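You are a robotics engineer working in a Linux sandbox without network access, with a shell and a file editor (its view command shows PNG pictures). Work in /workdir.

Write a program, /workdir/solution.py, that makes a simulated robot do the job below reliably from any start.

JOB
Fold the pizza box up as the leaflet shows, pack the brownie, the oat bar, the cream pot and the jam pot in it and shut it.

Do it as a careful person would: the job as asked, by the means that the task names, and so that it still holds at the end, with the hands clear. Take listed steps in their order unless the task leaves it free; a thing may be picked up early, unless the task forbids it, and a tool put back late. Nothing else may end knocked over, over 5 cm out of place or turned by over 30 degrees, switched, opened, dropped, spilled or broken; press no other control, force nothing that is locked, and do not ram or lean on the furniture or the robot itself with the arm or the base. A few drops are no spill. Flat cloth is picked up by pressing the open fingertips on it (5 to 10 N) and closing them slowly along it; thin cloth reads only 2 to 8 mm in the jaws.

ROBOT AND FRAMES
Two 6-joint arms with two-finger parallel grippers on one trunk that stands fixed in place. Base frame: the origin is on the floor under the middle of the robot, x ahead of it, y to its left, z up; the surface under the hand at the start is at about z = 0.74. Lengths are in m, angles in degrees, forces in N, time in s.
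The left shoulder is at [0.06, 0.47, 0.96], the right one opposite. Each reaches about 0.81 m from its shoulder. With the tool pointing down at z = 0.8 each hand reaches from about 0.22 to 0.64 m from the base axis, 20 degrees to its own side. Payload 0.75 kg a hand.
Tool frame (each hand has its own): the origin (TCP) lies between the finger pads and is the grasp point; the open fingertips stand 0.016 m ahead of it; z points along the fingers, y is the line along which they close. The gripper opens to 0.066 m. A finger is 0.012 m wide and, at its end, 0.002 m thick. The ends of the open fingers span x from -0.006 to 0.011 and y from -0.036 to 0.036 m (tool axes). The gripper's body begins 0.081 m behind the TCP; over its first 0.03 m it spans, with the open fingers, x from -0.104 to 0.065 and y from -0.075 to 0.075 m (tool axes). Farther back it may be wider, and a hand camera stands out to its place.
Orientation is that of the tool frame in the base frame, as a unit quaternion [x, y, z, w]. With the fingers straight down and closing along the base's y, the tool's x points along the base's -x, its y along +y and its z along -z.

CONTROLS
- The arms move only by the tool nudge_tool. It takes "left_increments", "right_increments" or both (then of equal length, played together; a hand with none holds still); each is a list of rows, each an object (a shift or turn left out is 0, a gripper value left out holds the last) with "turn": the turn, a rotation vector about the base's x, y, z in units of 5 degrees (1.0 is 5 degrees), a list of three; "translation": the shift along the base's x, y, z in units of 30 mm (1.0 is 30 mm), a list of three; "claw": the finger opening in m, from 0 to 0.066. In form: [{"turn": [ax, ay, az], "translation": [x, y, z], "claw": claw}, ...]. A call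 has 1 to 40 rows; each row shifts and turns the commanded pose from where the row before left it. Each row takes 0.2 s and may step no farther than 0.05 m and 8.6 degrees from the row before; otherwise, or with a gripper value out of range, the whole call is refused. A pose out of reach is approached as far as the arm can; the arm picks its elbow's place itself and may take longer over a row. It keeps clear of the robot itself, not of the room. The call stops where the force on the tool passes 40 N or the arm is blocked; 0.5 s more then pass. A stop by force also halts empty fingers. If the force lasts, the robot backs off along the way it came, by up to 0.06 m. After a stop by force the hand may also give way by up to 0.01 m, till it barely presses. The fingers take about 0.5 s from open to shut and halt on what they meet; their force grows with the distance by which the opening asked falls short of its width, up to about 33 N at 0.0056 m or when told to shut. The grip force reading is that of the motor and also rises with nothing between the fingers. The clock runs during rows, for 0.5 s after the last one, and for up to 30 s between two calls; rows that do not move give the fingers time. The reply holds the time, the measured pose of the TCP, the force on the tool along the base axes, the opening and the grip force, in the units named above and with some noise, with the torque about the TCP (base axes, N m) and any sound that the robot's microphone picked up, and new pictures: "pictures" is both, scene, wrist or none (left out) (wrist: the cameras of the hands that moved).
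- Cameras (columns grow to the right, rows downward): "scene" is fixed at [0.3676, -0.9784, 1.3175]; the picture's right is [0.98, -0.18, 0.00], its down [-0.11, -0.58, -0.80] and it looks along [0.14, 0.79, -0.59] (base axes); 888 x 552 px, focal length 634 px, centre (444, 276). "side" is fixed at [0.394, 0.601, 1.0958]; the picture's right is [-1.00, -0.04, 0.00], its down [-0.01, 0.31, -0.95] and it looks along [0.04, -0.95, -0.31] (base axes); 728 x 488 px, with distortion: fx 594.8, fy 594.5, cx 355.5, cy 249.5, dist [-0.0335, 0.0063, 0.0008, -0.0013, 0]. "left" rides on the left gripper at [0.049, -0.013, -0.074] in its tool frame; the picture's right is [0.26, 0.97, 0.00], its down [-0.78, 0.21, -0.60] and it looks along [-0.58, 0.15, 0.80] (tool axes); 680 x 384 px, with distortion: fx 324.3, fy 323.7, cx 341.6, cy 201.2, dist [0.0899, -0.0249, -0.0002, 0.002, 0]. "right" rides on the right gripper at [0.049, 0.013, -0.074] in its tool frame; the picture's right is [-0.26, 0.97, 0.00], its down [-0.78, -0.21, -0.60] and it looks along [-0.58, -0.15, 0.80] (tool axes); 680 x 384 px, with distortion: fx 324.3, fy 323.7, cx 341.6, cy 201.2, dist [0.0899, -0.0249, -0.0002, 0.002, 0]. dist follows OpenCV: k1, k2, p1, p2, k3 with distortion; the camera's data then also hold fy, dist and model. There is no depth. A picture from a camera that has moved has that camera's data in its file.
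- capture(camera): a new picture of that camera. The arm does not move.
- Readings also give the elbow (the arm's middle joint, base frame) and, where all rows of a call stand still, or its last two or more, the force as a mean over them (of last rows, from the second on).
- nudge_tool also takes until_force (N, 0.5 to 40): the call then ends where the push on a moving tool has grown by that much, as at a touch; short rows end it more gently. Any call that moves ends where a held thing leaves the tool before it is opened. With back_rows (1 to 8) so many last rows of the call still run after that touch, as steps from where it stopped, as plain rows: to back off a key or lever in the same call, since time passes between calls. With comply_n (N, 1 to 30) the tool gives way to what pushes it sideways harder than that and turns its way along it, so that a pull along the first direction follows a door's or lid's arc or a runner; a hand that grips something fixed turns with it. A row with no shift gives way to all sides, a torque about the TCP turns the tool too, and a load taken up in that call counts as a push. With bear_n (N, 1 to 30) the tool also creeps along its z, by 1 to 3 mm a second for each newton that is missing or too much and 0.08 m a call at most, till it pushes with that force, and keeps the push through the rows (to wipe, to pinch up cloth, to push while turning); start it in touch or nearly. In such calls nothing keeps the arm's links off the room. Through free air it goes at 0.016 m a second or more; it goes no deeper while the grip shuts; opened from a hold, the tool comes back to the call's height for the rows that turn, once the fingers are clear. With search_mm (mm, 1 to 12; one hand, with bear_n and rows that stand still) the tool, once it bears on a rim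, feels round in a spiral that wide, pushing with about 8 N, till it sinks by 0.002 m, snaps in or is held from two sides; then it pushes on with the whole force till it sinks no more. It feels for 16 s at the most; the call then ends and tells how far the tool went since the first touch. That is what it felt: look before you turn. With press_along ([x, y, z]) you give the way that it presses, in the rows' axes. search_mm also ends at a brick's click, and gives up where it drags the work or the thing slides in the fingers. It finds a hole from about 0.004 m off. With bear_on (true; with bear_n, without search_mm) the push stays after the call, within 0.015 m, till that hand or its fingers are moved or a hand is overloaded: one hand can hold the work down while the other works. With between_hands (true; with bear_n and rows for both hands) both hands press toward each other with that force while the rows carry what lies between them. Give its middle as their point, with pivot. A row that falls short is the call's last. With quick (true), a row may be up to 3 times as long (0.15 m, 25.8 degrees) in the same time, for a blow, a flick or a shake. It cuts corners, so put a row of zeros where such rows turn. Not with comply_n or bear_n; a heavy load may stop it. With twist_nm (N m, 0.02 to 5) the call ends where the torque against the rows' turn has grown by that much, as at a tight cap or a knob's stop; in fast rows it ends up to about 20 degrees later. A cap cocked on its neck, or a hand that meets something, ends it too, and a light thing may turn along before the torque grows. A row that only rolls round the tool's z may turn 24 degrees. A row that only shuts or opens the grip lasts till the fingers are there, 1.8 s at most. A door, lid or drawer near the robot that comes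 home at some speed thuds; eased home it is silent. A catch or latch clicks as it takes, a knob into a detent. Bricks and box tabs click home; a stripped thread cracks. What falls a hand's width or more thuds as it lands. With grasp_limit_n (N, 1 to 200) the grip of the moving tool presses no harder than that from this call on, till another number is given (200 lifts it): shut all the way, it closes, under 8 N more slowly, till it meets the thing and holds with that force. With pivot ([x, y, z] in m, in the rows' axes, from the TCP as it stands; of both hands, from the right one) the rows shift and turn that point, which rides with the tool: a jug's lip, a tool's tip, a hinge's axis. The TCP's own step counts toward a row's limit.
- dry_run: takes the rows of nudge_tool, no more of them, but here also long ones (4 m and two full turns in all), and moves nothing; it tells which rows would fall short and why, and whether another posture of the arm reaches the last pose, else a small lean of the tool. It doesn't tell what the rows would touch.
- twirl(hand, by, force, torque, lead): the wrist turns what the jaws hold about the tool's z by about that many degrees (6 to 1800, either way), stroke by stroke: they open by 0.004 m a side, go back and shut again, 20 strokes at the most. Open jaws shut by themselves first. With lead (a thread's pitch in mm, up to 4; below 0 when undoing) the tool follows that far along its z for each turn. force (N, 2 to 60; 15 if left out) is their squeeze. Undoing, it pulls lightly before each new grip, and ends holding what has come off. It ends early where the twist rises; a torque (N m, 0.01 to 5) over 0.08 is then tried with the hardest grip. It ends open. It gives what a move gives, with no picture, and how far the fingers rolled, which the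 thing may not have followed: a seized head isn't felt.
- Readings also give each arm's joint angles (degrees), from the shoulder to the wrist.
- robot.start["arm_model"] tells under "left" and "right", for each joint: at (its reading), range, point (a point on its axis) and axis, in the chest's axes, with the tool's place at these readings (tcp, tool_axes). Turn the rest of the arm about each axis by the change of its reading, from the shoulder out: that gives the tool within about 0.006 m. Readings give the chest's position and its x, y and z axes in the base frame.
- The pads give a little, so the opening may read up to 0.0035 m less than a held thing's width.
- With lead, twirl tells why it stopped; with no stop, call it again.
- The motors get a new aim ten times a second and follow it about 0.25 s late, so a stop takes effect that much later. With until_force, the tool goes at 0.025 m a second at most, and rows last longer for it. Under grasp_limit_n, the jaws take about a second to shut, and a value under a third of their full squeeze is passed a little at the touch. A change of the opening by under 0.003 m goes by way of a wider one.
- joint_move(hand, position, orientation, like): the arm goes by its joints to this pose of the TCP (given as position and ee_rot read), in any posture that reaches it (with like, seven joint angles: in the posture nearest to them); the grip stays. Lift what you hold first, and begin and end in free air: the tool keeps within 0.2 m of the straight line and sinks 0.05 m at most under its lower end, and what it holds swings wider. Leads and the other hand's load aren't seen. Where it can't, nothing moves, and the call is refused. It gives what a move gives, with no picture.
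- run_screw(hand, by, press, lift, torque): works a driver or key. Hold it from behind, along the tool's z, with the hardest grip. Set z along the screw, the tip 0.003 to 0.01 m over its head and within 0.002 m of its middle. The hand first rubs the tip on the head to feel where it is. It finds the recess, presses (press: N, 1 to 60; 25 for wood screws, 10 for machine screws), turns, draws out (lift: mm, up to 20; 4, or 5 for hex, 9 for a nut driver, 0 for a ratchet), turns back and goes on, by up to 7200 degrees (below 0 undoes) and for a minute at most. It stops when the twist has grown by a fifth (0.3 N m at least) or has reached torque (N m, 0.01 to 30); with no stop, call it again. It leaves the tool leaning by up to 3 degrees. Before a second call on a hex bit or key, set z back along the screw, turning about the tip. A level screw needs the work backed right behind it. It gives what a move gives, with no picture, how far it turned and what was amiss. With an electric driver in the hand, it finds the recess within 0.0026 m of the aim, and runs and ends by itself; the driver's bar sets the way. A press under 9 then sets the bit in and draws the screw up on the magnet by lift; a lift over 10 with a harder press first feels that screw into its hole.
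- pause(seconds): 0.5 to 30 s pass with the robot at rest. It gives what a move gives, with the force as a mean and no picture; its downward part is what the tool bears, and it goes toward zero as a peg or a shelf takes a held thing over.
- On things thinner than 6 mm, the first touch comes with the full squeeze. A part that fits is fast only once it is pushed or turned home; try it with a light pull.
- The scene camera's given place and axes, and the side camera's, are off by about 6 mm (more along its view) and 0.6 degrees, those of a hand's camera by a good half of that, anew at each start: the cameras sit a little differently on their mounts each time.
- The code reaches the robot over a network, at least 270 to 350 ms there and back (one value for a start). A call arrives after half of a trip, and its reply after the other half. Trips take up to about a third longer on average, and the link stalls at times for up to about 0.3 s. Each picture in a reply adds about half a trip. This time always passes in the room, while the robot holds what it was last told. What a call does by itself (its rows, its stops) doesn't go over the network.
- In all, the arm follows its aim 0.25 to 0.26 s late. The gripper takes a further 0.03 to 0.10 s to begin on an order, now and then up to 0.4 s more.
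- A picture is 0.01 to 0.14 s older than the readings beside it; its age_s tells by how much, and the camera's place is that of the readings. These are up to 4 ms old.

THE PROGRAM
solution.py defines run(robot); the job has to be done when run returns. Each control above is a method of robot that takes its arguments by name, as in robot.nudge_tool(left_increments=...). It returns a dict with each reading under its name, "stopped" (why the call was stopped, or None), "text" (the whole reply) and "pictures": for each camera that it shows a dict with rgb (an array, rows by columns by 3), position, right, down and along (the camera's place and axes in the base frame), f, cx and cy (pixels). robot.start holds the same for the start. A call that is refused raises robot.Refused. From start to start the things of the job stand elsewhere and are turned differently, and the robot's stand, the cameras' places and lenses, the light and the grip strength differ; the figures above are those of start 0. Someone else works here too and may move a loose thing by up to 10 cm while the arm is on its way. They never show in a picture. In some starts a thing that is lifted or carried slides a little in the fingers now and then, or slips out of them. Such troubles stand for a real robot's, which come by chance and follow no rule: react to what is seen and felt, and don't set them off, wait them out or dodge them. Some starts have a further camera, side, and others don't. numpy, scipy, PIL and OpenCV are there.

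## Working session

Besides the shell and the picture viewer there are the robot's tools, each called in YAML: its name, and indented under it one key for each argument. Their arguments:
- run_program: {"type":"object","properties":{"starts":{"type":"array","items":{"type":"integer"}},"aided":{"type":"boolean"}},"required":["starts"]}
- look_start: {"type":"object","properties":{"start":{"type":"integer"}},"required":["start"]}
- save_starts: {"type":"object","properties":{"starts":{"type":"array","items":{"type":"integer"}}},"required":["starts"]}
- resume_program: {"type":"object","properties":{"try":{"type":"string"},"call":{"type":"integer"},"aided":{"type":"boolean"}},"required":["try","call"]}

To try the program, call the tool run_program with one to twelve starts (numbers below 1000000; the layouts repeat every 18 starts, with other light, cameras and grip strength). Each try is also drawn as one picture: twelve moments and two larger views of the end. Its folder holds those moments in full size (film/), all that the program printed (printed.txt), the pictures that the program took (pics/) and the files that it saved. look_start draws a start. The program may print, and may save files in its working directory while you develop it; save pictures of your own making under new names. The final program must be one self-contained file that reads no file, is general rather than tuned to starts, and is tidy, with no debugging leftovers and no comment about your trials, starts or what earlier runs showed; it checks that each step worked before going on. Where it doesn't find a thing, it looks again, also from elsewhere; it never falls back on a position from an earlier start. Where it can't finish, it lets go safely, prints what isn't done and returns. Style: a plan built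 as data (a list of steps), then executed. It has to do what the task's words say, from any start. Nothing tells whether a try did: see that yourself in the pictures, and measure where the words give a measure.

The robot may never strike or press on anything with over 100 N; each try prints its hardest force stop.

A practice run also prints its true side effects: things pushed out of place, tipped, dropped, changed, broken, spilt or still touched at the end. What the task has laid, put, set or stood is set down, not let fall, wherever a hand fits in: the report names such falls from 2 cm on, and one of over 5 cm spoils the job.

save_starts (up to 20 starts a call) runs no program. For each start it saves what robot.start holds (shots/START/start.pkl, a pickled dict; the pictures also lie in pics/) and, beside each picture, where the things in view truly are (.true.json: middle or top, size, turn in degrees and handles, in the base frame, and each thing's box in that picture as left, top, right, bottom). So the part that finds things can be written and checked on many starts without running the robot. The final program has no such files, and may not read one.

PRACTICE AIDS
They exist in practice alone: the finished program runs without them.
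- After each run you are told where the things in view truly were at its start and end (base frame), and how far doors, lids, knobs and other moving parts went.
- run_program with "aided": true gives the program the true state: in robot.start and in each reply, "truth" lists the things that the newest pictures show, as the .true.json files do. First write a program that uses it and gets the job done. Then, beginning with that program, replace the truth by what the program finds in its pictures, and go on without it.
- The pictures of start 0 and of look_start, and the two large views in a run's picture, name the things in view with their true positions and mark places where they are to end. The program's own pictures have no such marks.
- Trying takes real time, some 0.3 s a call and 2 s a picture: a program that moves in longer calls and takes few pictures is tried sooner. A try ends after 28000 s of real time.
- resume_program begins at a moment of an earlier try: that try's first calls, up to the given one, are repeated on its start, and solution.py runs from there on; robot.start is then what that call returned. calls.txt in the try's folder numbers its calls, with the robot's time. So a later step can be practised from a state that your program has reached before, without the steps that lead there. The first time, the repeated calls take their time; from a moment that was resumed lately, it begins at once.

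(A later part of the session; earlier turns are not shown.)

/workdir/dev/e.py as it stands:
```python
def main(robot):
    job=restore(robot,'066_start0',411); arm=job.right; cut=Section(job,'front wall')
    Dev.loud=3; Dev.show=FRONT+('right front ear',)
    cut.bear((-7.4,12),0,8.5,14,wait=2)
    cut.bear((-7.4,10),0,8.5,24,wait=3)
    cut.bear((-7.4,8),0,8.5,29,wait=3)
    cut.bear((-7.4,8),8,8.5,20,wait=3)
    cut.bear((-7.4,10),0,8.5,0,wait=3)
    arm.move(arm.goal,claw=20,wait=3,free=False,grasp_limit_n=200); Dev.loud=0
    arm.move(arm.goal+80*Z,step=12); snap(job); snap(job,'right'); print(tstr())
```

```bash
cd /workdir/dev; ls -la . src; cat mk.sh; wc -l src/*.py *.py; cat src/m0_geom.py src/m1_card.py
```

```text
.:
total 14444
drwxr-xr-x 3 agent agent    4096 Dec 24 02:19 .
drwxr-xr-x 8 agent agent    4096 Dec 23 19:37 ..
-rw-r--r-- 1 agent agent 1776846 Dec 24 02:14 a.png
-rw-r--r-- 1 agent agent 2856729 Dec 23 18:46 all0.png
-rw-r--r-- 1 agent agent 2798315 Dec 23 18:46 all1.png
-rw-r--r-- 1 agent agent     974 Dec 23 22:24 an1.py
-rw-r--r-- 1 agent agent    1193 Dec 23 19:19 an14.py
-rw-r--r-- 1 agent agent    1191 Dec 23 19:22 an14b.py
-rw-r--r-- 1 agent agent     694 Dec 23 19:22 an14c.py
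-rw-r--r-- 1 agent agent     693 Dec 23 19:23 an14d.py
-rw-r--r-- 1 agent agent    2502 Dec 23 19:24 an14e.py
-rw-r--r-- 1 agent agent     656 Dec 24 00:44 an2.py
-rw-r--r-- 1 agent agent  507433 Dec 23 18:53 b.png
-rw-r--r-- 1 agent agent       1 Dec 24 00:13 cal.py
-rw-r--r-- 1 agent agent     512 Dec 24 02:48 e.py
-rw-r--r-- 1 agent agent    1087 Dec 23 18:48 e1.py
-rw-r--r-- 1 agent agent  395318 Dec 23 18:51 f00.png
-rw-r--r-- 1 agent agent  383909 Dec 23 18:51 f04.png
-rw-r--r-- 1 agent agent  392664 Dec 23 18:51 f05.png
-rw-r--r-- 1 agent agent  381739 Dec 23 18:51 f06.png
-rw-r--r-- 1 agent agent  395858 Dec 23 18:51 f07.png
-rw-r--r-- 1 agent agent  387614 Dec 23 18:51 f08.png
-rw-r--r-- 1 agent agent  377391 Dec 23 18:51 f09.png
-rw-r--r-- 1 agent agent  405729 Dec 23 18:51 f10.png
-rw-r--r-- 1 agent agent  405888 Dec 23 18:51 f11.png
-rw-r--r-- 1 agent agent  382711 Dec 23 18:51 f12.png
-rw-r--r-- 1 agent agent  405959 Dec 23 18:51 f13.png
-rw-r--r-- 1 agent agent  393146 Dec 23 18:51 f14.png
-rw-r--r-- 1 agent agent  371816 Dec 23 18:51 f15.png
-rw-r--r-- 1 agent agent  366343 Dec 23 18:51 f16.png
-rw-r--r-- 1 agent agent    3877 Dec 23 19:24 fit0.py
-rw-r--r-- 1 agent agent    1259 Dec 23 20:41 g1.py
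-rw-r--r-- 1 agent agent    1141 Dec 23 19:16 kin.py
-rw-r--r-- 1 agent agent    8768 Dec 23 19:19 lag0.npy
-rw-r--r-- 1 agent agent    8768 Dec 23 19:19 lag13.npy
-rw-r--r-- 1 agent agent    8768 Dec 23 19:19 lag7.npy
-rw-r--r-- 1 agent agent    2359 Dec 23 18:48 lib0.py
-rw-r--r-- 1 agent agent    5489 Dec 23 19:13 lib1.py
-rw-r--r-- 1 agent agent  370174 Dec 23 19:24 meas0.pkl
-rw-r--r-- 1 agent agent  365060 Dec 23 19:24 meas13.pkl
-rw-r--r-- 1 agent agent  362254 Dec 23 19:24 meas7.pkl
-rw-r--r-- 1 agent agent     113 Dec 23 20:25 mk.sh
-rw-r--r-- 1 agent agent     760 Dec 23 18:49 mont.py
-rw-r--r-- 1 agent agent     868 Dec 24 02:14 off.py
-rw-r--r-- 1 agent agent    2138 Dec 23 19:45 old_m4.py
-rw-r--r-- 1 agent agent    4415 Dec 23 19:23 pnp0.pkl
-rw-r--r-- 1 agent agent    1170 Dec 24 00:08 reach.py
drwxr-xr-x 2 agent agent    4096 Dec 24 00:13 src
-rw-r--r-- 1 agent agent     343 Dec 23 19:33 t1.py
-rw-r--r-- 1 agent agent    1840 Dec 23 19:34 t2.py
-rw-r--r-- 1 agent agent     760 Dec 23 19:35 t3.py
-rw-r--r-- 1 agent agent    1479 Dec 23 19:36 t4.py
-rw-r--r-- 1 agent agent     805 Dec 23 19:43 t5.py
-rw-r--r-- 1 agent agent    1153 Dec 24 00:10 t6.py
-rw-r--r-- 1 agent agent     322 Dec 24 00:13 t7.py
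-rw-r--r-- 1 agent agent     581 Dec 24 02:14 t8.py
-rw-r--r-- 1 agent agent   10862 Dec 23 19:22 tau0.npz
-rw-r--r-- 1 agent agent   10862 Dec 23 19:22 tau13.npz
-rw-r--r-- 1 agent agent   10862 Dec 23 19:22 tau7.npz
-rw-r--r-- 1 agent agent     646 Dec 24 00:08 top.py
-rw-r--r-- 1 agent agent    1268 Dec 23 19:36 tv.py
-rw-r--r-- 1 agent agent     840 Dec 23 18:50 util.py
-rw-r--r-- 1 agent agent    1353 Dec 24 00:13 v.py
-rw-r--r-- 1 agent agent    2163 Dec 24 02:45 x.py
-rw-r--r-- 1 agent agent    8213 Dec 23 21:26 x_old.py
-rw-r--r-- 1 agent agent    8247 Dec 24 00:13 x_old2.py
-rw-r--r-- 1 agent agent    3385 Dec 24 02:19 x_old3.py

src:
total 76
drwxr-xr-x 2 agent agent  4096 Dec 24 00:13 .
drwxr-xr-x 3 agent agent  4096 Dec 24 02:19 ..
-rw-r--r-- 1 agent agent  5324 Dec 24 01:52 dev.py
-rw-r--r-- 1 agent agent  3688 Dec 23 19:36 m0_geom.py
-rw-r--r-- 1 agent agent  5140 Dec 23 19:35 m1_card.py
-rw-r--r-- 1 agent agent 18300 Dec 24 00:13 m2_sight.py
-rw-r--r-- 1 agent agent  6559 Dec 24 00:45 m3_arm.py
-rw-r--r-- 1 agent agent  3114 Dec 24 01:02 m4_job.py
-rw-r--r-- 1 agent agent 13137 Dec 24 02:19 m5_fold.py
cd /workdir/dev; cat src/m*.py src/dev.py cal.py x.py e.py > ../solution.py; python -m py_compile ../solution.py
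    79 src/dev.py
   107 src/m0_geom.py
   105 src/m1_card.py
   324 src/m2_sight.py
   137 src/m3_arm.py
    63 src/m4_job.py
   257 src/m5_fold.py
    16 an1.py
    22 an14.py
    22 an14b.py
    12 an14c.py
    15 an14d.py
    40 an14e.py
    12 an2.py
     1 cal.py
    10 e.py
    14 e1.py
    60 fit0.py
    18 g1.py
    21 kin.py
    41 lib0.py
    87 lib1.py
    13 mont.py
    14 off.py
    48 old_m4.py
    17 reach.py
     5 t1.py
    29 t2.py
    16 t3.py
    28 t4.py
    11 t5.py
    16 t6.py
     4 t7.py
     9 t8.py
    11 top.py
    23 tv.py
    15 util.py
    19 v.py
    35 x.py
   103 x_old.py
   109 x_old2.py
    54 x_old3.py
  2042 total
"""Fold a pizza box blank, pack four snacks in it and shut it.

Lengths are in mm and angles in degrees. The box frame lies on the table under the middle of
the box's floor: x toward its right side, y toward its lid, z up.
"""
import cv2
import numpy as np
from scipy.ndimage import map_coordinates
from scipy.spatial.transform import Rotation

X, Y, Z = np.eye(3)
TIP = np.array([3.2, 0, 16])
OPEN = 66.0


class Trouble(Exception):
    """A step could not be finished."""


def vec(*values):
    return np.array(values, float)


def unit(v):
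    return v / np.linalg.norm(v, axis=-1, keepdims=True)


def turn(axis, angle):
    return cv2.Rodrigues(np.radians(angle) * np.asarray(axis, float))[0]


def rotvec(R):
    return Rotation.from_matrix(R).as_rotvec(degrees=True)


def wrap(angle):
    return (angle + 180) % 360 - 180


class Pose:
    """A rigid placement; pose @ pose chains two, pose(points) carries points."""

    def __init__(self, p=(0, 0, 0), R=np.eye(3)):
        self.p, self.R = np.array(p, float), R

    def __matmul__(self, other):
        return Pose(self(other.p), self.R @ other.R)

    def __call__(self, points):
        return np.asarray(points, float) @ self.R.T + self.p

    def __add__(self, shift):
        return Pose(self.p + shift, self.R)

    def inv(self):
        return Pose(-self.p @ self.R, self.R.T)

    def toward(self, other, share):
        return Pose(self.p + share * (other.p - self.p), turn(rotvec(other.R @ self.R.T), share) @ self.R)


def swing(point, axis, angle):
    """The turn about a line."""
    R = turn(axis, angle)
    return Pose(point - R @ point, R)


class Chain:
    """An arm's six joints, from the shoulder to the middle between the fingertips."""
    JOINTS = [0, 1, 3, 4, 5, 6]

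    def __init__(self, model, chest):
        self.zero = np.array(model['at'])[self.JOINTS]
        self.range = np.array(model['range'])[self.JOINTS]
        self.points = chest(1000 * np.array(model['point'])[self.JOINTS])
        self.axes = unit(np.array(model['axis'])[self.JOINTS]) @ chest.R.T
        tool = Pose(1000 * np.array(model['tcp']), Rotation.from_matrix(np.array(model['tool_axes']).T).as_matrix())
        self.tool = chest @ tool @ Pose(TIP)

    def forward(self, q):
        """The fingertips' pose and each joint's axis and point."""
        R, p, axes, points = np.eye(3), np.zeros(3), np.empty((6, 3)), np.empty((6, 3))
        for i in range(6):
            axes[i], points[i] = R @ self.axes[i], R @ self.points[i] + p
            R = R @ turn(self.axes[i], q[i] - self.zero[i])
            p = points[i] - R @ self.points[i]
        return Pose(p, R) @ self.tool, axes, points

    def inverse(self, pose, q):
        """The joint angles near q for a pose, and how far they miss it."""
        for _ in range(40):
            now, axes, points = self.forward(q)
            miss = np.r_[pose.p - now.p, 200 * np.radians(rotvec(pose.R @ now.R.T))]
            if np.linalg.norm(miss) < 0.02:
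                break
            J = np.vstack([np.cross(axes, now.p - points).T, 200 * axes.T])
            step = np.degrees(J.T @ np.linalg.solve(J @ J.T + 10 * np.eye(6), miss))
            q = np.clip(q + step * min(1, 20 / np.abs(step).max()), *self.range.T)
        return q, np.linalg.norm(miss)

    def weight(self, q):
        """Roughly the torque that the arm's own weight puts on each joint, in N m."""
        pose, axes, points = self.forward(q)
        masses = [(0.9, pose(vec(15, 0, -136)), 6), (0.7, (points[2] + points[4]) / 2, 3), (1.2, (points[1] + points[2]) / 2, 2)]
        return sum(-0.00981 * kg * np.cross(axes, at - points)[:, 2] * (np.arange(6) < n) for kg, at, n in masses)


CARD = 3.0


class Panel:
    """A convex piece of the blank, as it lies flat, with the crease that joins it to its parent."""

    def __init__(self, parent, crease, out, outline):
        self.parent, self.out = parent, vec(*out, 0)
        self.crease, self.axis = vec(*crease, CARD / 2), np.cross(self.out, Z)
        self.outline = np.array(outline, float)
        along = np.roll(self.outline, -1, 0) - self.outline
        normals = unit(along[:, ::-1] * [1, -1])
        self.normals = normals * np.sign((self.outline[0] - self.outline.mean(0)) @ normals[0])
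        self.planes = np.vstack([Z, -Z, np.c_[self.normals, np.zeros(len(normals))]])
        self.limits = np.r_[CARD, 0, (self.normals * self.outline).sum(1)]

    def covers(self, points):
        return (points[:, :2] @ self.normals.T <= self.limits[2:]).all(1)


def strip(y0, half0, y1, half1, x=0):
    return [(x - half0, y0), (x + half0, y0), (x + half1, y1), (x - half1, y1)]


def blank():
    panels = {
        'floor': Panel(None, (0, 0), (0, 1), strip(-91.5, 86.5, 91.5, 86.5)),
        'front wall': Panel('floor', (0, -91.5), (0, -1), strip(-91.5, 88, -134.6, 88)),
        'wall top': Panel('front wall', (0, -134.6), (0, -1), strip(-134.6, 83.5, -141.6, 83.5)),
        'inner wall': Panel('wall top', (0, -141.6), (0, -1), strip(-141.6, 83.5, -182.3, 81.2)),
        'back wall': Panel('floor', (0, 91.5), (0, 1), strip(91.5, 87, 135.2, 87)),
        'lid': Panel('back wall', (0, 135.2), (0, 1), strip(135.2, 82.7, 308, 82.7)),
        'lid flap': Panel('lid', (0, 308.6), (0, 1), strip(308, 77.3, 342, 66))}
    for side, s in (('right', 1), ('left', -1)):
        for name, parent, crease, out, outline in [
                ('side', 'floor', (86.5, 0), (1, 0), [(86.5, -88), (129.8, -88), (129.8, 88), (86.5, 88)]),
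                ('front ear', side + ' side', (0, -88), (0, -1), [(90, -88), (90, -143.8), (118, -143.8), (128, -123), (128, -88)]),
                ('back ear', side + ' side', (0, 88), (0, 1), [(90, 88), (90, 138.2), (118, 138.2), (128, 118), (128, 88)]),
                ('lid wing', 'lid', (81.5, 0), (1, 0), [(82.7, 139.5), (94.5, 144.4), (106.8, 159), (117.3, 178.6), (117.3, 287), (82.7, 301.2)]),
                ('tab', 'inner wall', (0, -182), (0, -1), strip(-182.3, 16.5, -185.2, 15, 48))]:
            panels[f'{side} {name}'] = Panel(parent, np.multiply(crease, [s, 1]), np.multiply(out, [s, 1]), np.multiply(outline, [s, 1]))
    return panels


PANELS = blank()
NAMES = list(PANELS)
SLOTS = [Panel(None, (0, 0), (0, 1), strip(-86.8, 18, -82.4, 18, x)) for x in (-47.8, 47.8)]


def folded(angles):
    """Each panel's pose in the box frame."""
    poses = {'floor': Pose()}
    for name, panel in list(PANELS.items())[1:]:
        poses[name] = poses[panel.parent] @ swing(panel.crease, panel.axis, angles[name])
    return poses


def hangs_on(name, ancestor):
    return name is not None and (name == ancestor or hangs_on(PANELS[name].parent, ancestor))


def rim_points(panel, spacing):
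    points, normals = [], []
    for a, b, normal in zip(panel.outline, np.roll(panel.outline, -1, 0), panel.normals):
        length = np.linalg.norm(b - a)
        if length > 8:
            for share in np.linspace(2.5 / length, 1 - 2.5 / length, max(2, round(length / spacing))):
                points.append([*(a + share * (b - a)), CARD])
                normals.append([*normal, 0])
    return np.reshape(points, (-1, 3)), np.reshape(normals, (-1, 3))


def cut_edges():
    """Points on the cut edges of both faces, in the flat blank: panel, place, direction, and whether in a slot."""
    parts = []
    for name, panel in [*PANELS.items(), *(('floor', slot) for slot in SLOTS)]:
        points, normals = rim_points(panel, 5)
        slot = panel in SLOTS
        free = slot | ~np.any([other.covers(points + 0.5 * normals) for other in PANELS.values()], 0)
        for face in (points, points - CARD * Z)[:1 if slot else 2]:
            parts.append((np.full(free.sum(), NAMES.index(name)), face[free], np.cross(Z, normals[free]), np.full(free.sum(), slot)))
    return [np.concatenate(column) for column in zip(*parts)]


EDGE_PANEL, EDGE_POINT, EDGE_ALONG, EDGE_IN_SLOT = cut_edges()
OWNERS = np.array([[hangs_on(name, ancestor) for ancestor in NAMES] for name in NAMES])


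def cast(poses, origin, rays):
    """For rays in the box frame: whether they first meet a white face, and how far away."""
    depth, white = np.full(len(rays), np.inf), np.zeros(len(rays), bool)
    for name, panel in PANELS.items():
        start, ways = poses[name].inv()(origin), rays @ poses[name].R
        rate = ways @ panel.planes.T + 1e-12
        reach = (panel.limits - panel.planes @ start) / rate
        entries = np.where(rate < 0, reach, -np.inf)
        enter = entries.max(1)
        hit = (enter > 0) & (enter < np.where(rate > 0, reach, np.inf).min(1)) & (enter < depth)
        face = entries[hit].argmax(1) < 2
        if name == 'floor':
            face &= ~np.any([slot.covers(start + enter[hit, None] * ways[hit]) for slot in SLOTS], 0)
        depth[hit], white[hit] = enter[hit], face
    return white, depth
```

```bash
cd /workdir/dev; cat src/m2_sight.py
```

```text
class Picture:
    """A camera's picture, with the lens and the place that the robot reports for it."""

    def __init__(self, camera, data, joints=None):
        self.camera, self.rgb, self.joints = camera, np.asarray(data['rgb']), joints
        self.focal = vec(data['f'], data.get('fy', data['f']))
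        self.centre = vec(data['cx'], data['cy'])
        self.dist = np.array(data.get('dist', np.zeros(5)), float)
        axes = Rotation.from_matrix(np.array([data['right'], data['down'], data['along']]).T).as_matrix()
        self.reported = Pose(1000 * np.array(data['position']), axes)
        self.size = vec(*self.rgb.shape[1::-1])
        self.blue = cv2.GaussianBlur(self.rgb[:, :, 2].astype(np.float32), (0, 0), 0.7)
        self.bright = np.percentile(self.blue, 97)
        self.glow = cv2.dilate(np.max(self.rgb, 2), np.ones((7, 7)))
        self.clear = np.ones(self.blue.shape, np.uint8)
        self.gaps = None

    def project(self, points):
        """Pixels of points given in the camera's axes."""
        xy = np.clip(points[..., :2] / np.maximum(points[..., 2:], 1), -1.5, 1.5)
        k1, k2, p1, p2, k3 = self.dist
        r = (xy * xy).sum(-1, keepdims=True)
        skew = 2 * xy * (xy @ [p2, p1])[..., None] + r * [p2, p1]
        return (xy * (1 + r * (k1 + r * (k2 + r * k3))) + skew) * self.focal + self.centre

    def rays(self, pixels):
        xy = (pixels - self.centre) / self.focal
        for _ in range(5):
            rays = np.concatenate([xy, np.ones_like(xy[..., :1])], -1)
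            xy = xy + (pixels - self.project(rays * 10)) / self.focal
        return unit(np.concatenate([xy, np.ones_like(xy[..., :1])], -1))

    def shows(self, pixels):
        inside = ((pixels > 5) & (pixels < self.size - 6)).all(-1)
        u, v = np.moveaxis(np.clip(pixels, 0, self.size - 1).astype(int), -1, 0)
        return inside & (self.clear[v, u] > 0)

    def lit(self, pixels):
        """Whether there is anything bright near these pixels."""
        u, v = np.moveaxis(np.clip(pixels, 0, self.size - 1).astype(int), -1, 0)
        return self.glow[v, u] > 0.3 * self.bright

    def gap(self, pixels, normals, most):
        """How far each pixel is from a white-to-dark edge that faces the way of its normal, as a share of most."""
        if self.gaps is None:
            level = np.log(self.blue + 0.08 * self.bright)
            gx, gy = (cv2.Sobel(level, cv2.CV_32F, *d) / 8 for d in ((1, 0), (0, 1)))
            ridge = cv2.Canny((gx * 2000).astype(np.int16), (gy * 2000).astype(np.int16), 130, 200, L2gradient=True) > 0
            ridge &= (cv2.dilate(self.blue, np.ones((5, 5))) > 0.42 * self.bright) & (self.clear > 0)
            facing = np.degrees(np.arctan2(-gy, -gx))
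            self.gaps = np.array([cv2.distanceTransform(np.uint8(~(ridge & (np.abs(wrap(facing - 22.5 * k)) < 28))), cv2.DIST_L2, 3) for k in range(16)])
        k = np.round(np.degrees(np.arctan2(normals[..., 1], normals[..., 0])) / 22.5).astype(int) % 16
        u, v = np.moveaxis(np.clip(pixels + 0.5, 0, self.size - 1).astype(int), -1, 0)
        return np.where(self.shows(pixels), np.minimum(self.gaps[k, v, u] / most, 1), 0.7)

    def edges(self, pixels, normals, reach):
        """The offset along each normal to a white-to-dark edge; whether there is one; whether the spot is lit."""
        steps = np.arange(-reach - 2, reach + 2.1, 0.5)
        line = pixels[:, None] + steps[None, :, None] * normals[:, None]
        value = map_coordinates(self.blue, [line[..., 1], line[..., 0]], order=1, mode='nearest')
        before, after = value[:, :-8], value[:, 8:]
        slope = value[:, 3:-5] - value[:, 5:-3]
        good = (np.minimum(after, value[:, 6:-2]) < 0.72 * before) & (before > 0.35 * self.bright)
        k = (slope * good * (1 - 0.3 * np.abs(steps[4:-4]) / reach)).argmax(1)
        rows = np.arange(len(k))
        found = good[rows, k] & (k > 0) & (k < slope.shape[1] - 1)
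        k = np.clip(k, 1, slope.shape[1] - 2)
        a, b, c = (slope[rows, k + i] for i in (-1, 0, 1))
        offset = steps[k + 4] + 0.5 * np.clip(0.5 * (a - c) / np.minimum(a - 2 * b + c, -1e-6), -1, 1)
        return offset, found, value.max(1) > 0.35 * self.bright


def finger_edges():
    """Points on the outline of the open fingertips as a hand's camera sees them, in the fingertips' frame."""
    points, dark, along = [], [], []
    for s in (1, -1):
        high, low = vec(4.8, 32.7 * s, 0), vec(-4.8, 32.7 * s, 0)
        for a, b, inward in [(high, low, -Z), (low, low + vec(-4, s, -12), X), (high + vec(0.3, 1.2 * s, 0), high + vec(2.4, 7.5 * s, -12), -X)]:
            for share in np.linspace(0.2, 0.8, 6):
                points.append(a + share * (b - a))
                along.append(unit(b - a))
                dark.append(inward)
    return np.array(points), np.array(along), np.array(dark)


FINGER_POINT, FINGER_ALONG, FINGER_DARK = finger_edges()
FINGER_HULL = np.array([(6.8, 31, 2), (-6.5, 31, 2), (6.8, 36, 2), (18, 35, -62), (-28, 35, -62), (14, 74, -62), (-28, 74, -62)])


class Sight:
    """What the pictures tell, as one Kalman filter: the box's place and fold angles, and the errors of the
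    arms' readings and of the cameras' mounts. Each picture's card edges are matched with a model of the blank."""

    def __init__(self, chains):
        self.chains, self.index, spread = chains, {}, []
        parts = [('box', [150, 150, 2, 30]), ('folds', [0.01] * len(NAMES)), ('scene', [8] * 3 + [0.7] * 3), ('shake', [0.3] * 3 + [0.08] * 3)]
        for hand in chains:
            parts += [(hand, [3, 3, 5, 0.3, 0.3, 0.3]), (hand + ' foot', [4, 4, 4]),
                      (hand + ' joints', [0.8, 1, 1, 2, 2, 3.5]), (hand + ' sag', [0.001, 0.05, 0.05, 0.3, 0.3, 0.001])]
        for name, sigmas in parts:
            self.index[name] = np.arange(len(spread), len(spread) + len(sigmas))
            spread += sigmas
        self.x, self.P = np.zeros(len(spread)), np.diag(np.square(spread))
        self.x[self.index['box']] = 430, -220, 740, 180
        for hand in chains:
            self.x[self.index[hand + ' sag']] = 0, 0.08, 0, -0.25, -0.35, 0

    def __getitem__(self, name):
        return self.x[self.index[name]]

    def fold_index(self, name):
        return self.index['folds'][NAMES.index(name)]

    @property
    def box(self):
        return Pose(self['box'][:3], turn(Z, self['box'][3]))

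    @property
    def angles(self):
        return dict(zip(NAMES, self['folds']))

    def bend(self, hand, q):
        """How far the true joint angles lie from their readings."""
        return self[hand + ' joints'] + self[hand + ' sag'] * self.chains[hand].weight(q)

    def hand(self, hand, q):
        """Where the fingertips truly are at these joint readings."""
        return self.chains[hand].forward(q + self.bend(hand, q))[0] + self[hand + ' foot']

    def doubt(self, shift=0.0, spin=0.0, folds=None):
        """Allow for the box having moved, and for creases having changed by about so much: {panel: (angle, spread)}."""
        i = self.index['box']
        self.P[i, i] += np.square([shift, shift, 0, spin])
        for name, (angle, spread) in (folds or {}).items():
            i = self.fold_index(name)
            self.P[i, :] = self.P[:, i] = 0
            self.x[i], self.P[i, i] = angle, spread ** 2

    def mount(self, picture):
        """A hand camera's pose in the fingertips' frame."""
        given = self.chains[picture.camera].forward(picture.joints)[0].inv() @ picture.reported
        return given @ Pose(self[picture.camera][:3], turn(self[picture.camera][3:], 1))

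    def eye(self, picture):
        if picture.joints is None:
            pose = picture.reported @ Pose(self['scene'][:3], turn(self['scene'][3:], 1))
        else:
            pose = self.hand(picture.camera, picture.joints) @ self.mount(picture)
        return pose @ Pose(self['shake'][:3], turn(self['shake'][3:], 1))

    def mask_fingers(self, picture):
        if picture.joints is not None:
            for s in (1, -1):
                pixels = picture.project(self.mount(picture).inv()(FINGER_HULL * [1, s, 1]))
                cv2.fillConvexPoly(picture.clear, cv2.convexHull(pixels.astype(np.int32)), 0)

    def outline(self, picture, among=None):
        """The model's white-to-dark edges in a picture: their numbers, places in the box frame, pixels and normals."""
        poses, eye = folded(self.angles), self.box.inv() @ self.eye(picture)
        n = np.arange(len(EDGE_PANEL)) if among is None else np.flatnonzero(among[EDGE_PANEL])
        R, p = (np.array([getattr(poses[name], part) for name in NAMES])[EDGE_PANEL[n]] for part in 'Rp')
        points = np.einsum('nij,nj->ni', R, EDGE_POINT[n]) + p
        local = eye.inv()(points)
        pixels = picture.project(local)
        run = picture.project(eye.inv()(points + np.einsum('nij,nj->ni', R, EDGE_ALONG[n]))) - pixels
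        keep = picture.shows(pixels) & (local[:, 2] > 20) & (np.linalg.norm(run, axis=1) > 0.25 * picture.focal[0] / local[:, 2])
        n, points, pixels, normals = n[keep], points[keep], pixels[keep], unit(run[keep])[:, ::-1] * [1, -1]
        probes = pixels[:, None] + vec(-1.7, -0.5, 0.5, 1.7)[:, None] * normals[:, None]
        white, depth = (a.reshape(-1, 4) for a in cast(poses, eye.p, picture.rays(probes.reshape(-1, 2)) @ eye.R.T))
        own = np.abs(depth[:, 1:3].min(1) - np.linalg.norm(points - eye.p, axis=1)) < 5
        keep = own & (white[:, 0] == white[:, 1]) & (white[:, 1] != white[:, 2]) & (white[:, 2] == white[:, 3])
        return n[keep], points[keep], pixels[keep], (normals * np.where(white[:, :1], 1, -1))[keep]

    def slopes(self, picture, n, points):
        """How the pixels of these model points move with each entry of the state."""
        box, eye, poses = self.box, self.eye(picture), folded(self.angles)
        world, degree = box(points), np.radians(1)
        moves = np.zeros((len(points), len(self.x), 3))
        i = self.index['box']
        moves[:, i[:3]] = np.eye(3)
        moves[:, i[3]] = degree * np.cross(Z, world - box.p)
        for k, name in enumerate(NAMES[1:], 1):
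            hinge = box @ poses[name]
            moves[:, self.fold_index(name)] = degree * OWNERS[EDGE_PANEL[n], k, None] * np.cross(hinge.R @ PANELS[name].axis, world - hinge(PANELS[name].crease))
        if picture.joints is not None:
            hand = picture.camera
            _, axes, joints = self.chains[hand].forward(picture.joints + self.bend(hand, picture.joints))
            moves[:, self.index[hand + ' foot']] = -np.eye(3)
            moves[:, self.index[hand + ' joints']] = -degree * np.cross(axes, world[:, None] - joints)
            moves[:, self.index[hand + ' sag']] = moves[:, self.index[hand + ' joints']] * self.chains[hand].weight(picture.joints)[:, None]
        return self.lens_slopes(picture, eye.inv()(world), moves @ eye.R, (picture.camera, 'shake'))

    def lens_slopes(self, picture, local, moves, mounts):
        for name in mounts:
            moves[:, self.index[name][:3]] = -np.eye(3)
            moves[:, self.index[name][3:]] = -np.radians(1) * np.cross(np.eye(3), local[:, None])
        lens = np.stack([picture.project(local + 0.5 * d) - picture.project(local - 0.5 * d) for d in np.eye(3)], 1)
        return moves @ lens

    def correct(self, prior, slopes, offsets, weights):
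        """One step of the iterated update; returns the covariance that goes with it."""
        info = np.linalg.inv(self.P) + slopes.T @ (weights[:, None] * slopes)
        self.x = prior + np.linalg.solve(info, slopes.T @ (weights * (offsets + slopes @ (self.x - prior))))
        return np.linalg.inv(info)

    def see_fingers(self, picture):
        """Place a hand's camera on its hand by where it shows the open fingertips."""
        prior = self.x.copy()
        for reach in (20, 12, 6, 3, 2):
            back = self.mount(picture).inv()
            pixels = picture.project(back(FINGER_POINT))
            normals = unit(picture.project(back(FINGER_POINT + FINGER_ALONG)) - pixels)[:, ::-1] * [1, -1]
            normals *= np.sign(((picture.project(back(FINGER_POINT + FINGER_DARK)) - pixels) * normals).sum(1))[:, None]
            offsets, found, _ = picture.edges(pixels, normals, reach)
            slopes = self.lens_slopes(picture, back(FINGER_POINT), np.zeros((len(pixels), len(self.x), 3)), (picture.camera,))
            after = self.correct(prior, np.einsum('ndk,nk->nd', slopes, normals), offsets, 0.3 * found / (1 + (3 * offsets / reach) ** 2))
        if found.mean() < 0.75 or np.median(np.abs(offsets)) > 0.8:
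            self.x = prior
            return False
        self.P = after
        return True

    def search(self, picture, prior, among):
        """Move the state to where the model's edges lie best on the picture's, within what is in doubt."""
        n, points, pixels, normals = self.outline(picture, among)
        if len(n) < 12:
            return
        some = np.linspace(0, len(n) - 1, min(len(n), 160)).astype(int)
        pixels, normals, root = pixels[some], normals[some], np.linalg.cholesky(self.P)
        slopes = np.einsum('ndk,de->nke', self.slopes(picture, n[some], points[some]), root)
        _, strength, modes = np.linalg.svd(slopes.reshape(-1, len(root)), full_matrices=False)
        strength /= np.sqrt(len(some))
        modes = modes[strength > 1]
        if not len(modes):
            return
        slopes, random = slopes @ modes.T, np.random.default_rng(len(n))
        here = modes @ np.linalg.solve(root, self.x - prior)
        best = np.zeros((1, len(modes)))
        for spread in np.geomspace(1.3 * strength[0], 1, 7):
            trials = best[random.integers(len(best), size=900)] + random.normal(size=(900, len(modes))) * np.minimum(1, spread / strength[:len(modes)])
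            trials = np.vstack([best, trials])
            cost = picture.gap(pixels + np.einsum('nke,te->tnk', slopes, trials), normals, 3 + 0.6 * spread).mean(1)
            best = trials[np.argsort(cost + 0.004 * ((trials + here) ** 2).sum(1))[:20]]
        self.x = self.x + root @ modes.T @ best[0]

    def update(self, picture, among=None, least=0.55):
        """Take in a picture. False, with nothing changed, if the model does not fit it."""
        i = self.index['shake']
        self.P[i, :] = self.P[:, i] = 0
        self.x[i], self.P[i, i] = 0, np.square([0.3] * 3 + [0.08] * 3)
        prior, self.shown = self.x.copy(), 0
        self.mask_fingers(picture)
        self.search(picture, prior, among)
        for reach in (8, 5, 3, 2.5, 2.5):
            n, points, pixels, normals = self.outline(picture, among)
            if len(n) < 12:
                self.x = prior
                return False
            offsets, found, lit = picture.edges(pixels, normals, reach)
            slopes = np.einsum('ndk,nk->nd', self.slopes(picture, n, points), normals)
            after = self.correct(prior, slopes, offsets, 0.2 * found / (1 + (3 * offsets / reach) ** 2))
        near = found & (np.abs(offsets) < 1.5)
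        self.shown = lit.sum()
        self.match = near.sum() / max(lit.sum(), 1), near.sum()
        if near.sum() < max(12, least * self.shown):
            self.x = prior
            return False
        self.P = after
        return True

    def find_box(self, picture, span, spin, among=None):
        """Look for the box, folded as it is, anywhere within span and spin of where it was thought to be."""
        _, points, pixels, normals = self.outline(picture, among)
        some = np.linspace(0, len(points) - 1, 100).astype(int)
        back, origin, places = self.eye(picture).inv(), self['box'], []
        shifts = np.mgrid[-span:span + 1:10, -span:span + 1:10, 0:1].reshape(3, -1).T + origin[:3]
        for change in np.arange(-spin, spin + 1, 3):
            trial = picture.project(back(shifts[:, None] + points[some] @ turn(Z, origin[3] + change).T))
            cost = picture.gap(trial, normals[some] @ turn(Z, change)[:2, :2], 12).mean(1)
            places.append((cost.min(), *shifts[cost.argmin()], origin[3] + change))
        x, P, i = self.x, self.P, self.index['box'][[0, 1, 3]]
        for _, *place in sorted(places)[:4]:
            self.x, self.P = x.copy(), P.copy()
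            self.x[self.index['box']] = place
            self.P[i, :] = self.P[:, i] = 0
            self.P[i, i] = np.square([12, 12, 3])
            if self.update(picture, among):
                return True
        self.x, self.P = x, P
        return False

    def scan(self, pictures, name, low, high, among):
        """Try a crease at all angles in a range; keep the one that the pictures bear out best."""
        i, angles, scores = self.fold_index(name), np.arange(low, high + 1, 2.0), []
        for self.x[i] in angles:
            score = 0
            for picture in pictures:
                n, _, pixels, normals = self.outline(picture, among)
                near = picture.joints is not None
                lit = picture.lit(pixels)
                score += (1 if near else 0.5) * (lit * (0.6 - picture.gap(pixels, normals, 7 if near else 3))).sum()
            scores.append(score)
        self.doubt(folds={name: (angles[np.argmax(scores)], 2.5)})
        self.scores = angles, np.array(scores)
        return max(scores)

    @staticmethod
    def moved(ranges):
        """For each panel, which of these creases move it."""
        return OWNERS[:, [name in ranges for name in NAMES]]

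    def observe(self, pictures, ranges, shift):
        """Take in pictures after the box may have slid by about shift, and creases may have moved within ranges.
        False if one of them shows enough of the box's place and does not fit."""
        names, moved = [name for name in NAMES if name in ranges], self.moved(ranges)
        self.doubt(shift, shift / 4, {name: (np.clip(self.angles[name], *ranges[name]), 0.01) for name in names})
        found = [(self.update(picture, ~moved.any(1)), self.shown > 60) for picture in pictures]
        if not any(fits for fits, _ in found) or found[0] == (False, True):
            return False
        for k, name in enumerate(names):
            self.scan(pictures, name, *ranges[name], moved[:, k] & ~moved[:, k + 1:].any(1))
        return not names or any([self.update(picture) for picture in pictures])
```

```bash
cd /workdir/dev; cat src/m3_arm.py src/m4_job.py
```

```text
FRICTION = vec(0.15, 0.75, 0.4, 0.1, 0.15, 0.15)
STIFFNESS = vec(2.2, 4.4, 4, 1.35, 2.5, 0.18)


def down(azimuth):
    """Fingers straight down, with the camera's side toward this azimuth."""
    return turn(Z, azimuth) @ np.diag([1.0, -1, -1])


class Arm:
    """Moves one hand's fingertips to true poses in the base frame, allowing for the joints' errors, friction and give."""

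    def __init__(self, job, name):
        self.job, self.name, self.chain = job, name, job.sight.chains[name]
        self.slack = np.zeros(6)
        self.claw = 1000 * self.reading('gripper_width')
        self.anchor()

    def reading(self, name):
        return np.array(self.job.reply[f'{self.name}_{name}'])

    @property
    def q(self):
        tool = Pose(1000 * self.reading('position'), Rotation.from_quat(self.reading('ee_rot')).as_matrix())
        return self.chain.inverse(tool @ Pose(TIP), self.reading('joint angles')[Chain.JOINTS])[0]

    @property
    def pose(self):
        return self.job.sight.hand(self.name, self.q)

    @property
    def width(self):
        return 1000 * float(self.reading('gripper_width'))

    def anchor(self):
        """Reckon the next move from where the hand has come to rest."""
        self.q_goal, self.goal, self.load = self.q, self.pose, np.zeros(6)
        self.aim = self.chain.forward(self.q_goal + FRICTION * self.slack)[0]

    def solve(self, pose, q=None):
        """The joint readings at which the fingertips have this pose, and how far they miss it."""
        sight, miss = self.job.sight, 0
        if q is None:
            way = pose.p - 200 * pose.R[:, 2] - self.chain.points[0]
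            q = vec(np.degrees(np.arctan2(way[1], way[0])), 25, 80, 0, 70, 0)
            q[5] = rotvec(self.chain.forward(q)[0].R.T @ pose.R)[2]
        for _ in range(2):
            bend = sight.bend(self.name, q)
            q, miss = self.chain.inverse(pose + -sight[self.name + ' foot'], q + bend)
            q = q - bend
        return q, miss

    def rows_to(self, q, claw):
        """The rows that take the command on to these joint readings."""
        self.slack = np.clip(self.slack + (q - self.q_goal) / 0.12, -1, 1)
        if self.load[2] < -10:
            self.slack[1] = max(self.slack[1], 0.2)
        pose, axes, points = self.chain.forward(q)
        give = (np.cross(axes, pose.p - points) @ self.load[:3] + axes @ self.load[3:]) / 1000 / STIFFNESS
        aim = self.chain.forward(q + FRICTION * self.slack + give)[0]
        shift, spin = aim(-TIP) - self.aim(-TIP), rotvec(aim.R @ self.aim.R.T)
        count = int(max(np.linalg.norm(shift) / 49, np.linalg.norm(spin) / 8.5)) + 1
        self.q_goal, self.aim = q, aim
        row = {'translation': (shift / count / 30).tolist(), 'turn': (spin / count / 5).tolist(), 'claw': float(np.clip(claw, 0, OPEN)) / 1000}
        return [row] * count

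    def send(self, rows, free, **options):
        for first in range(0, len(rows), 40):
            reply = self.job.call('nudge_tool', **{self.name + '_increments': rows[first:first + 40]}, **options)
            if reply['stopped']:
                self.slack = np.zeros(6)
                break
        if free or reply['stopped']:
            self.anchor()
        return reply

    def move(self, *path, claw=None, step=30, spin=7, free=True, push=None, wait=0, **options):
        """Go straight from pose to pose; claw may list one opening for each. push is the force and the torque
        (N mm, about the fingertips) to put on what the fingers touch; in touch it lasts till another is given."""
        rows, stops, start = [], [], self.load
        end = push if push is not None else np.zeros(6) if free else start
        for pose, self.claw in zip(path, np.broadcast_to(self.claw if claw is None else claw, len(path))):
            count = int(max(np.linalg.norm(pose.p - self.goal.p) / step, np.linalg.norm(rotvec(pose.R @ self.goal.R.T)) / spin)) + 1
            stops += [(self.goal.toward(pose, i / count), self.claw) for i in range(1, count + 1)]
            self.goal = pose
        stops += stops[-1:] * wait
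        for i, (pose, opening) in enumerate(stops, 1):
            q, miss = self.solve(pose, self.q_goal)
            if miss > 6:
                raise Trouble(f'the {self.name} hand cannot reach {pose.p.round()}')
            self.load = start + (end - start) * min(1, i / min(3, len(stops)))
            rows += self.rows_to(q, opening)
        return self.send(rows, free, **options)

    def travel(self, pose, claw=None, height=850):
        """Go to a pose by the joints, through free air, with the fingertips at that height or higher on the way."""
        self.claw = self.claw if claw is None else claw
        q, miss = self.solve(pose)
        if miss > 2:
            raise Trouble(f'the {self.name} hand cannot reach {pose.p.round()}')
        stops = [self.solve(self.goal + max(0, height - self.goal.p[2]) * Z, self.q_goal)[0], self.solve(pose + max(0, height - pose.p[2]) * Z, q)[0], q]
        rows, self.goal, self.load = [], pose, np.zeros(6)
        for stop in stops:
            start = self.q_goal
            count = int(np.max(np.abs(stop - start) / [5, 5, 5, 7, 7, 7.5]) + 0.9)
            for i in range(1, count + 1):
                rows += self.rows_to(start + (stop - start) * i / count, self.claw)
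        return self.send(rows or self.rows_to(q, self.claw), True)

    def settle(self, pose, within=1.2, tries=3, **options):
        """Correct what the soft joints have left of a move."""
        for _ in range(tries):
            now = self.pose
            if np.linalg.norm(now.p - pose.p) < within and np.linalg.norm(rotvec(now.R @ pose.R.T)) < 0.6 * within:
                break
            self.move(pose, wait=1, **options)


class Cell:
    """The robot, its arms and what it has seen."""

    def __init__(self, robot):
        self.robot, self.reply = robot, robot.start
        chest = Pose(1000 * np.array(self.reply['chest position']), np.array(self.reply['chest axes']).T)
        self.sight = Sight({hand: Chain(self.reply['arm_model'][hand], chest) for hand in ('right', 'left')})
        self.right, self.left = Arm(self, 'right'), Arm(self, 'left')

    def call(self, control, **arguments):
        reply = getattr(self.robot, control)(**arguments)
        self.reply = {**self.reply, **reply}
        return reply

    def picture(self, camera):
        data = self.call('capture', camera=camera)['pictures'][camera]
        return Picture(camera, data, None if camera == 'scene' else getattr(self, camera).q)


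class Job(Cell):
    """The robot at work on the box."""
    edge = station = None

    def look(self, ranges=None, shift=6):
        """See where the box lies, and how the creases named stand within their ranges."""
        sight, ranges = self.sight, ranges or {}
        for attempt in range(3):
            scene = self.picture('scene')
            pictures = [scene, self.picture('right')]
            if sight.observe(pictures, ranges, shift):
                return
            if sight.find_box(scene, 130, 36, ~sight.moved(ranges).any(1)) and sight.observe(pictures, ranges, 3):
                return
            self.right.travel(sight.box @ Pose([40, 120 * attempt, 230], down(0)), claw=OPEN)
        raise Trouble('the box cannot be made out')

    def hover(self, place, claw=OPEN):
        """Bring the right hand to a pose that goes with the box, and look; again if the box has been moved meanwhile."""
        for _ in range(3):
            pose = place()
            if np.linalg.norm(self.right.goal.p - pose.p) < 25 and np.linalg.norm(rotvec(self.right.goal.R @ pose.R.T)) < 8:
                return
            self.right.travel(pose, claw=claw)
            self.look(shift=2)
        raise Trouble('the box does not stay in its place')


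def table_edge(sight, picture):
    """How far ahead the table's near edge lies: where its wood begins, to the right of the robot's middle."""
    xs, ys = np.meshgrid(np.arange(120, 420, 4), np.arange(-600, 100, 10))
    pixels = picture.project(sight.eye(picture).inv()(np.dstack([xs, ys, np.full(xs.shape, sight.box.p[2])])))
    u, v = np.moveaxis(np.clip(pixels, 0, picture.size - 1).astype(int), -1, 0)
    red, _, blue = np.moveaxis(cv2.blur(picture.rgb, (3, 3))[v, u].astype(float), -1, 0)
    wood = picture.shows(pixels) & (red > 1.45 * blue + 10) & (red > 0.3 * picture.bright)
    share = wood.mean(0)
    return xs[0, np.argmax(share > 0.35 * share.max())]


def survey(job):
    """Find the blank, and learn the right arm's errors from pictures of it taken in several postures."""
    sight, arm = job.sight, job.right
    job.left.travel(Pose([300, 330, 1000], down(180)))
    for spot in ([330, -420, 1020], [300, -150, 1050], [350, -600, 1000]):
        arm.travel(Pose(spot, down(180)))
        scene = job.picture('scene')
        if sight.find_box(scene, 190, 54):
            break
    else:
        raise Trouble('the blank is not to be seen')
    job.edge = table_edge(sight, scene)
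    for target, azimuth, lean, distance in [((0, 40), 0, (0, 0), 280), ((0, -80), 70, (0, 20), 200), ((0, 200), -70, (20, 0), 210), ((0, 130), 20, (0, -35), 200)]:
        R = sight.box.R @ turn([*lean, 0], 1) @ down(azimuth)
        pose = Pose(sight.box([*target, 0]) - R @ (distance * vec(-0.58, -0.15, 0.8) + vec(46, 13, -90)), R)
        while arm.solve(pose)[1] > 1 or arm.solve(pose)[0][2] < 40:
            pose += 20 * unit((arm.chain.points[0] - pose.p) * [1, 1, 0])
        arm.travel(pose)
        picture = job.picture('right')
        sight.see_fingers(picture)
        if not sight.update(picture):
            job.look(shift=20)
```

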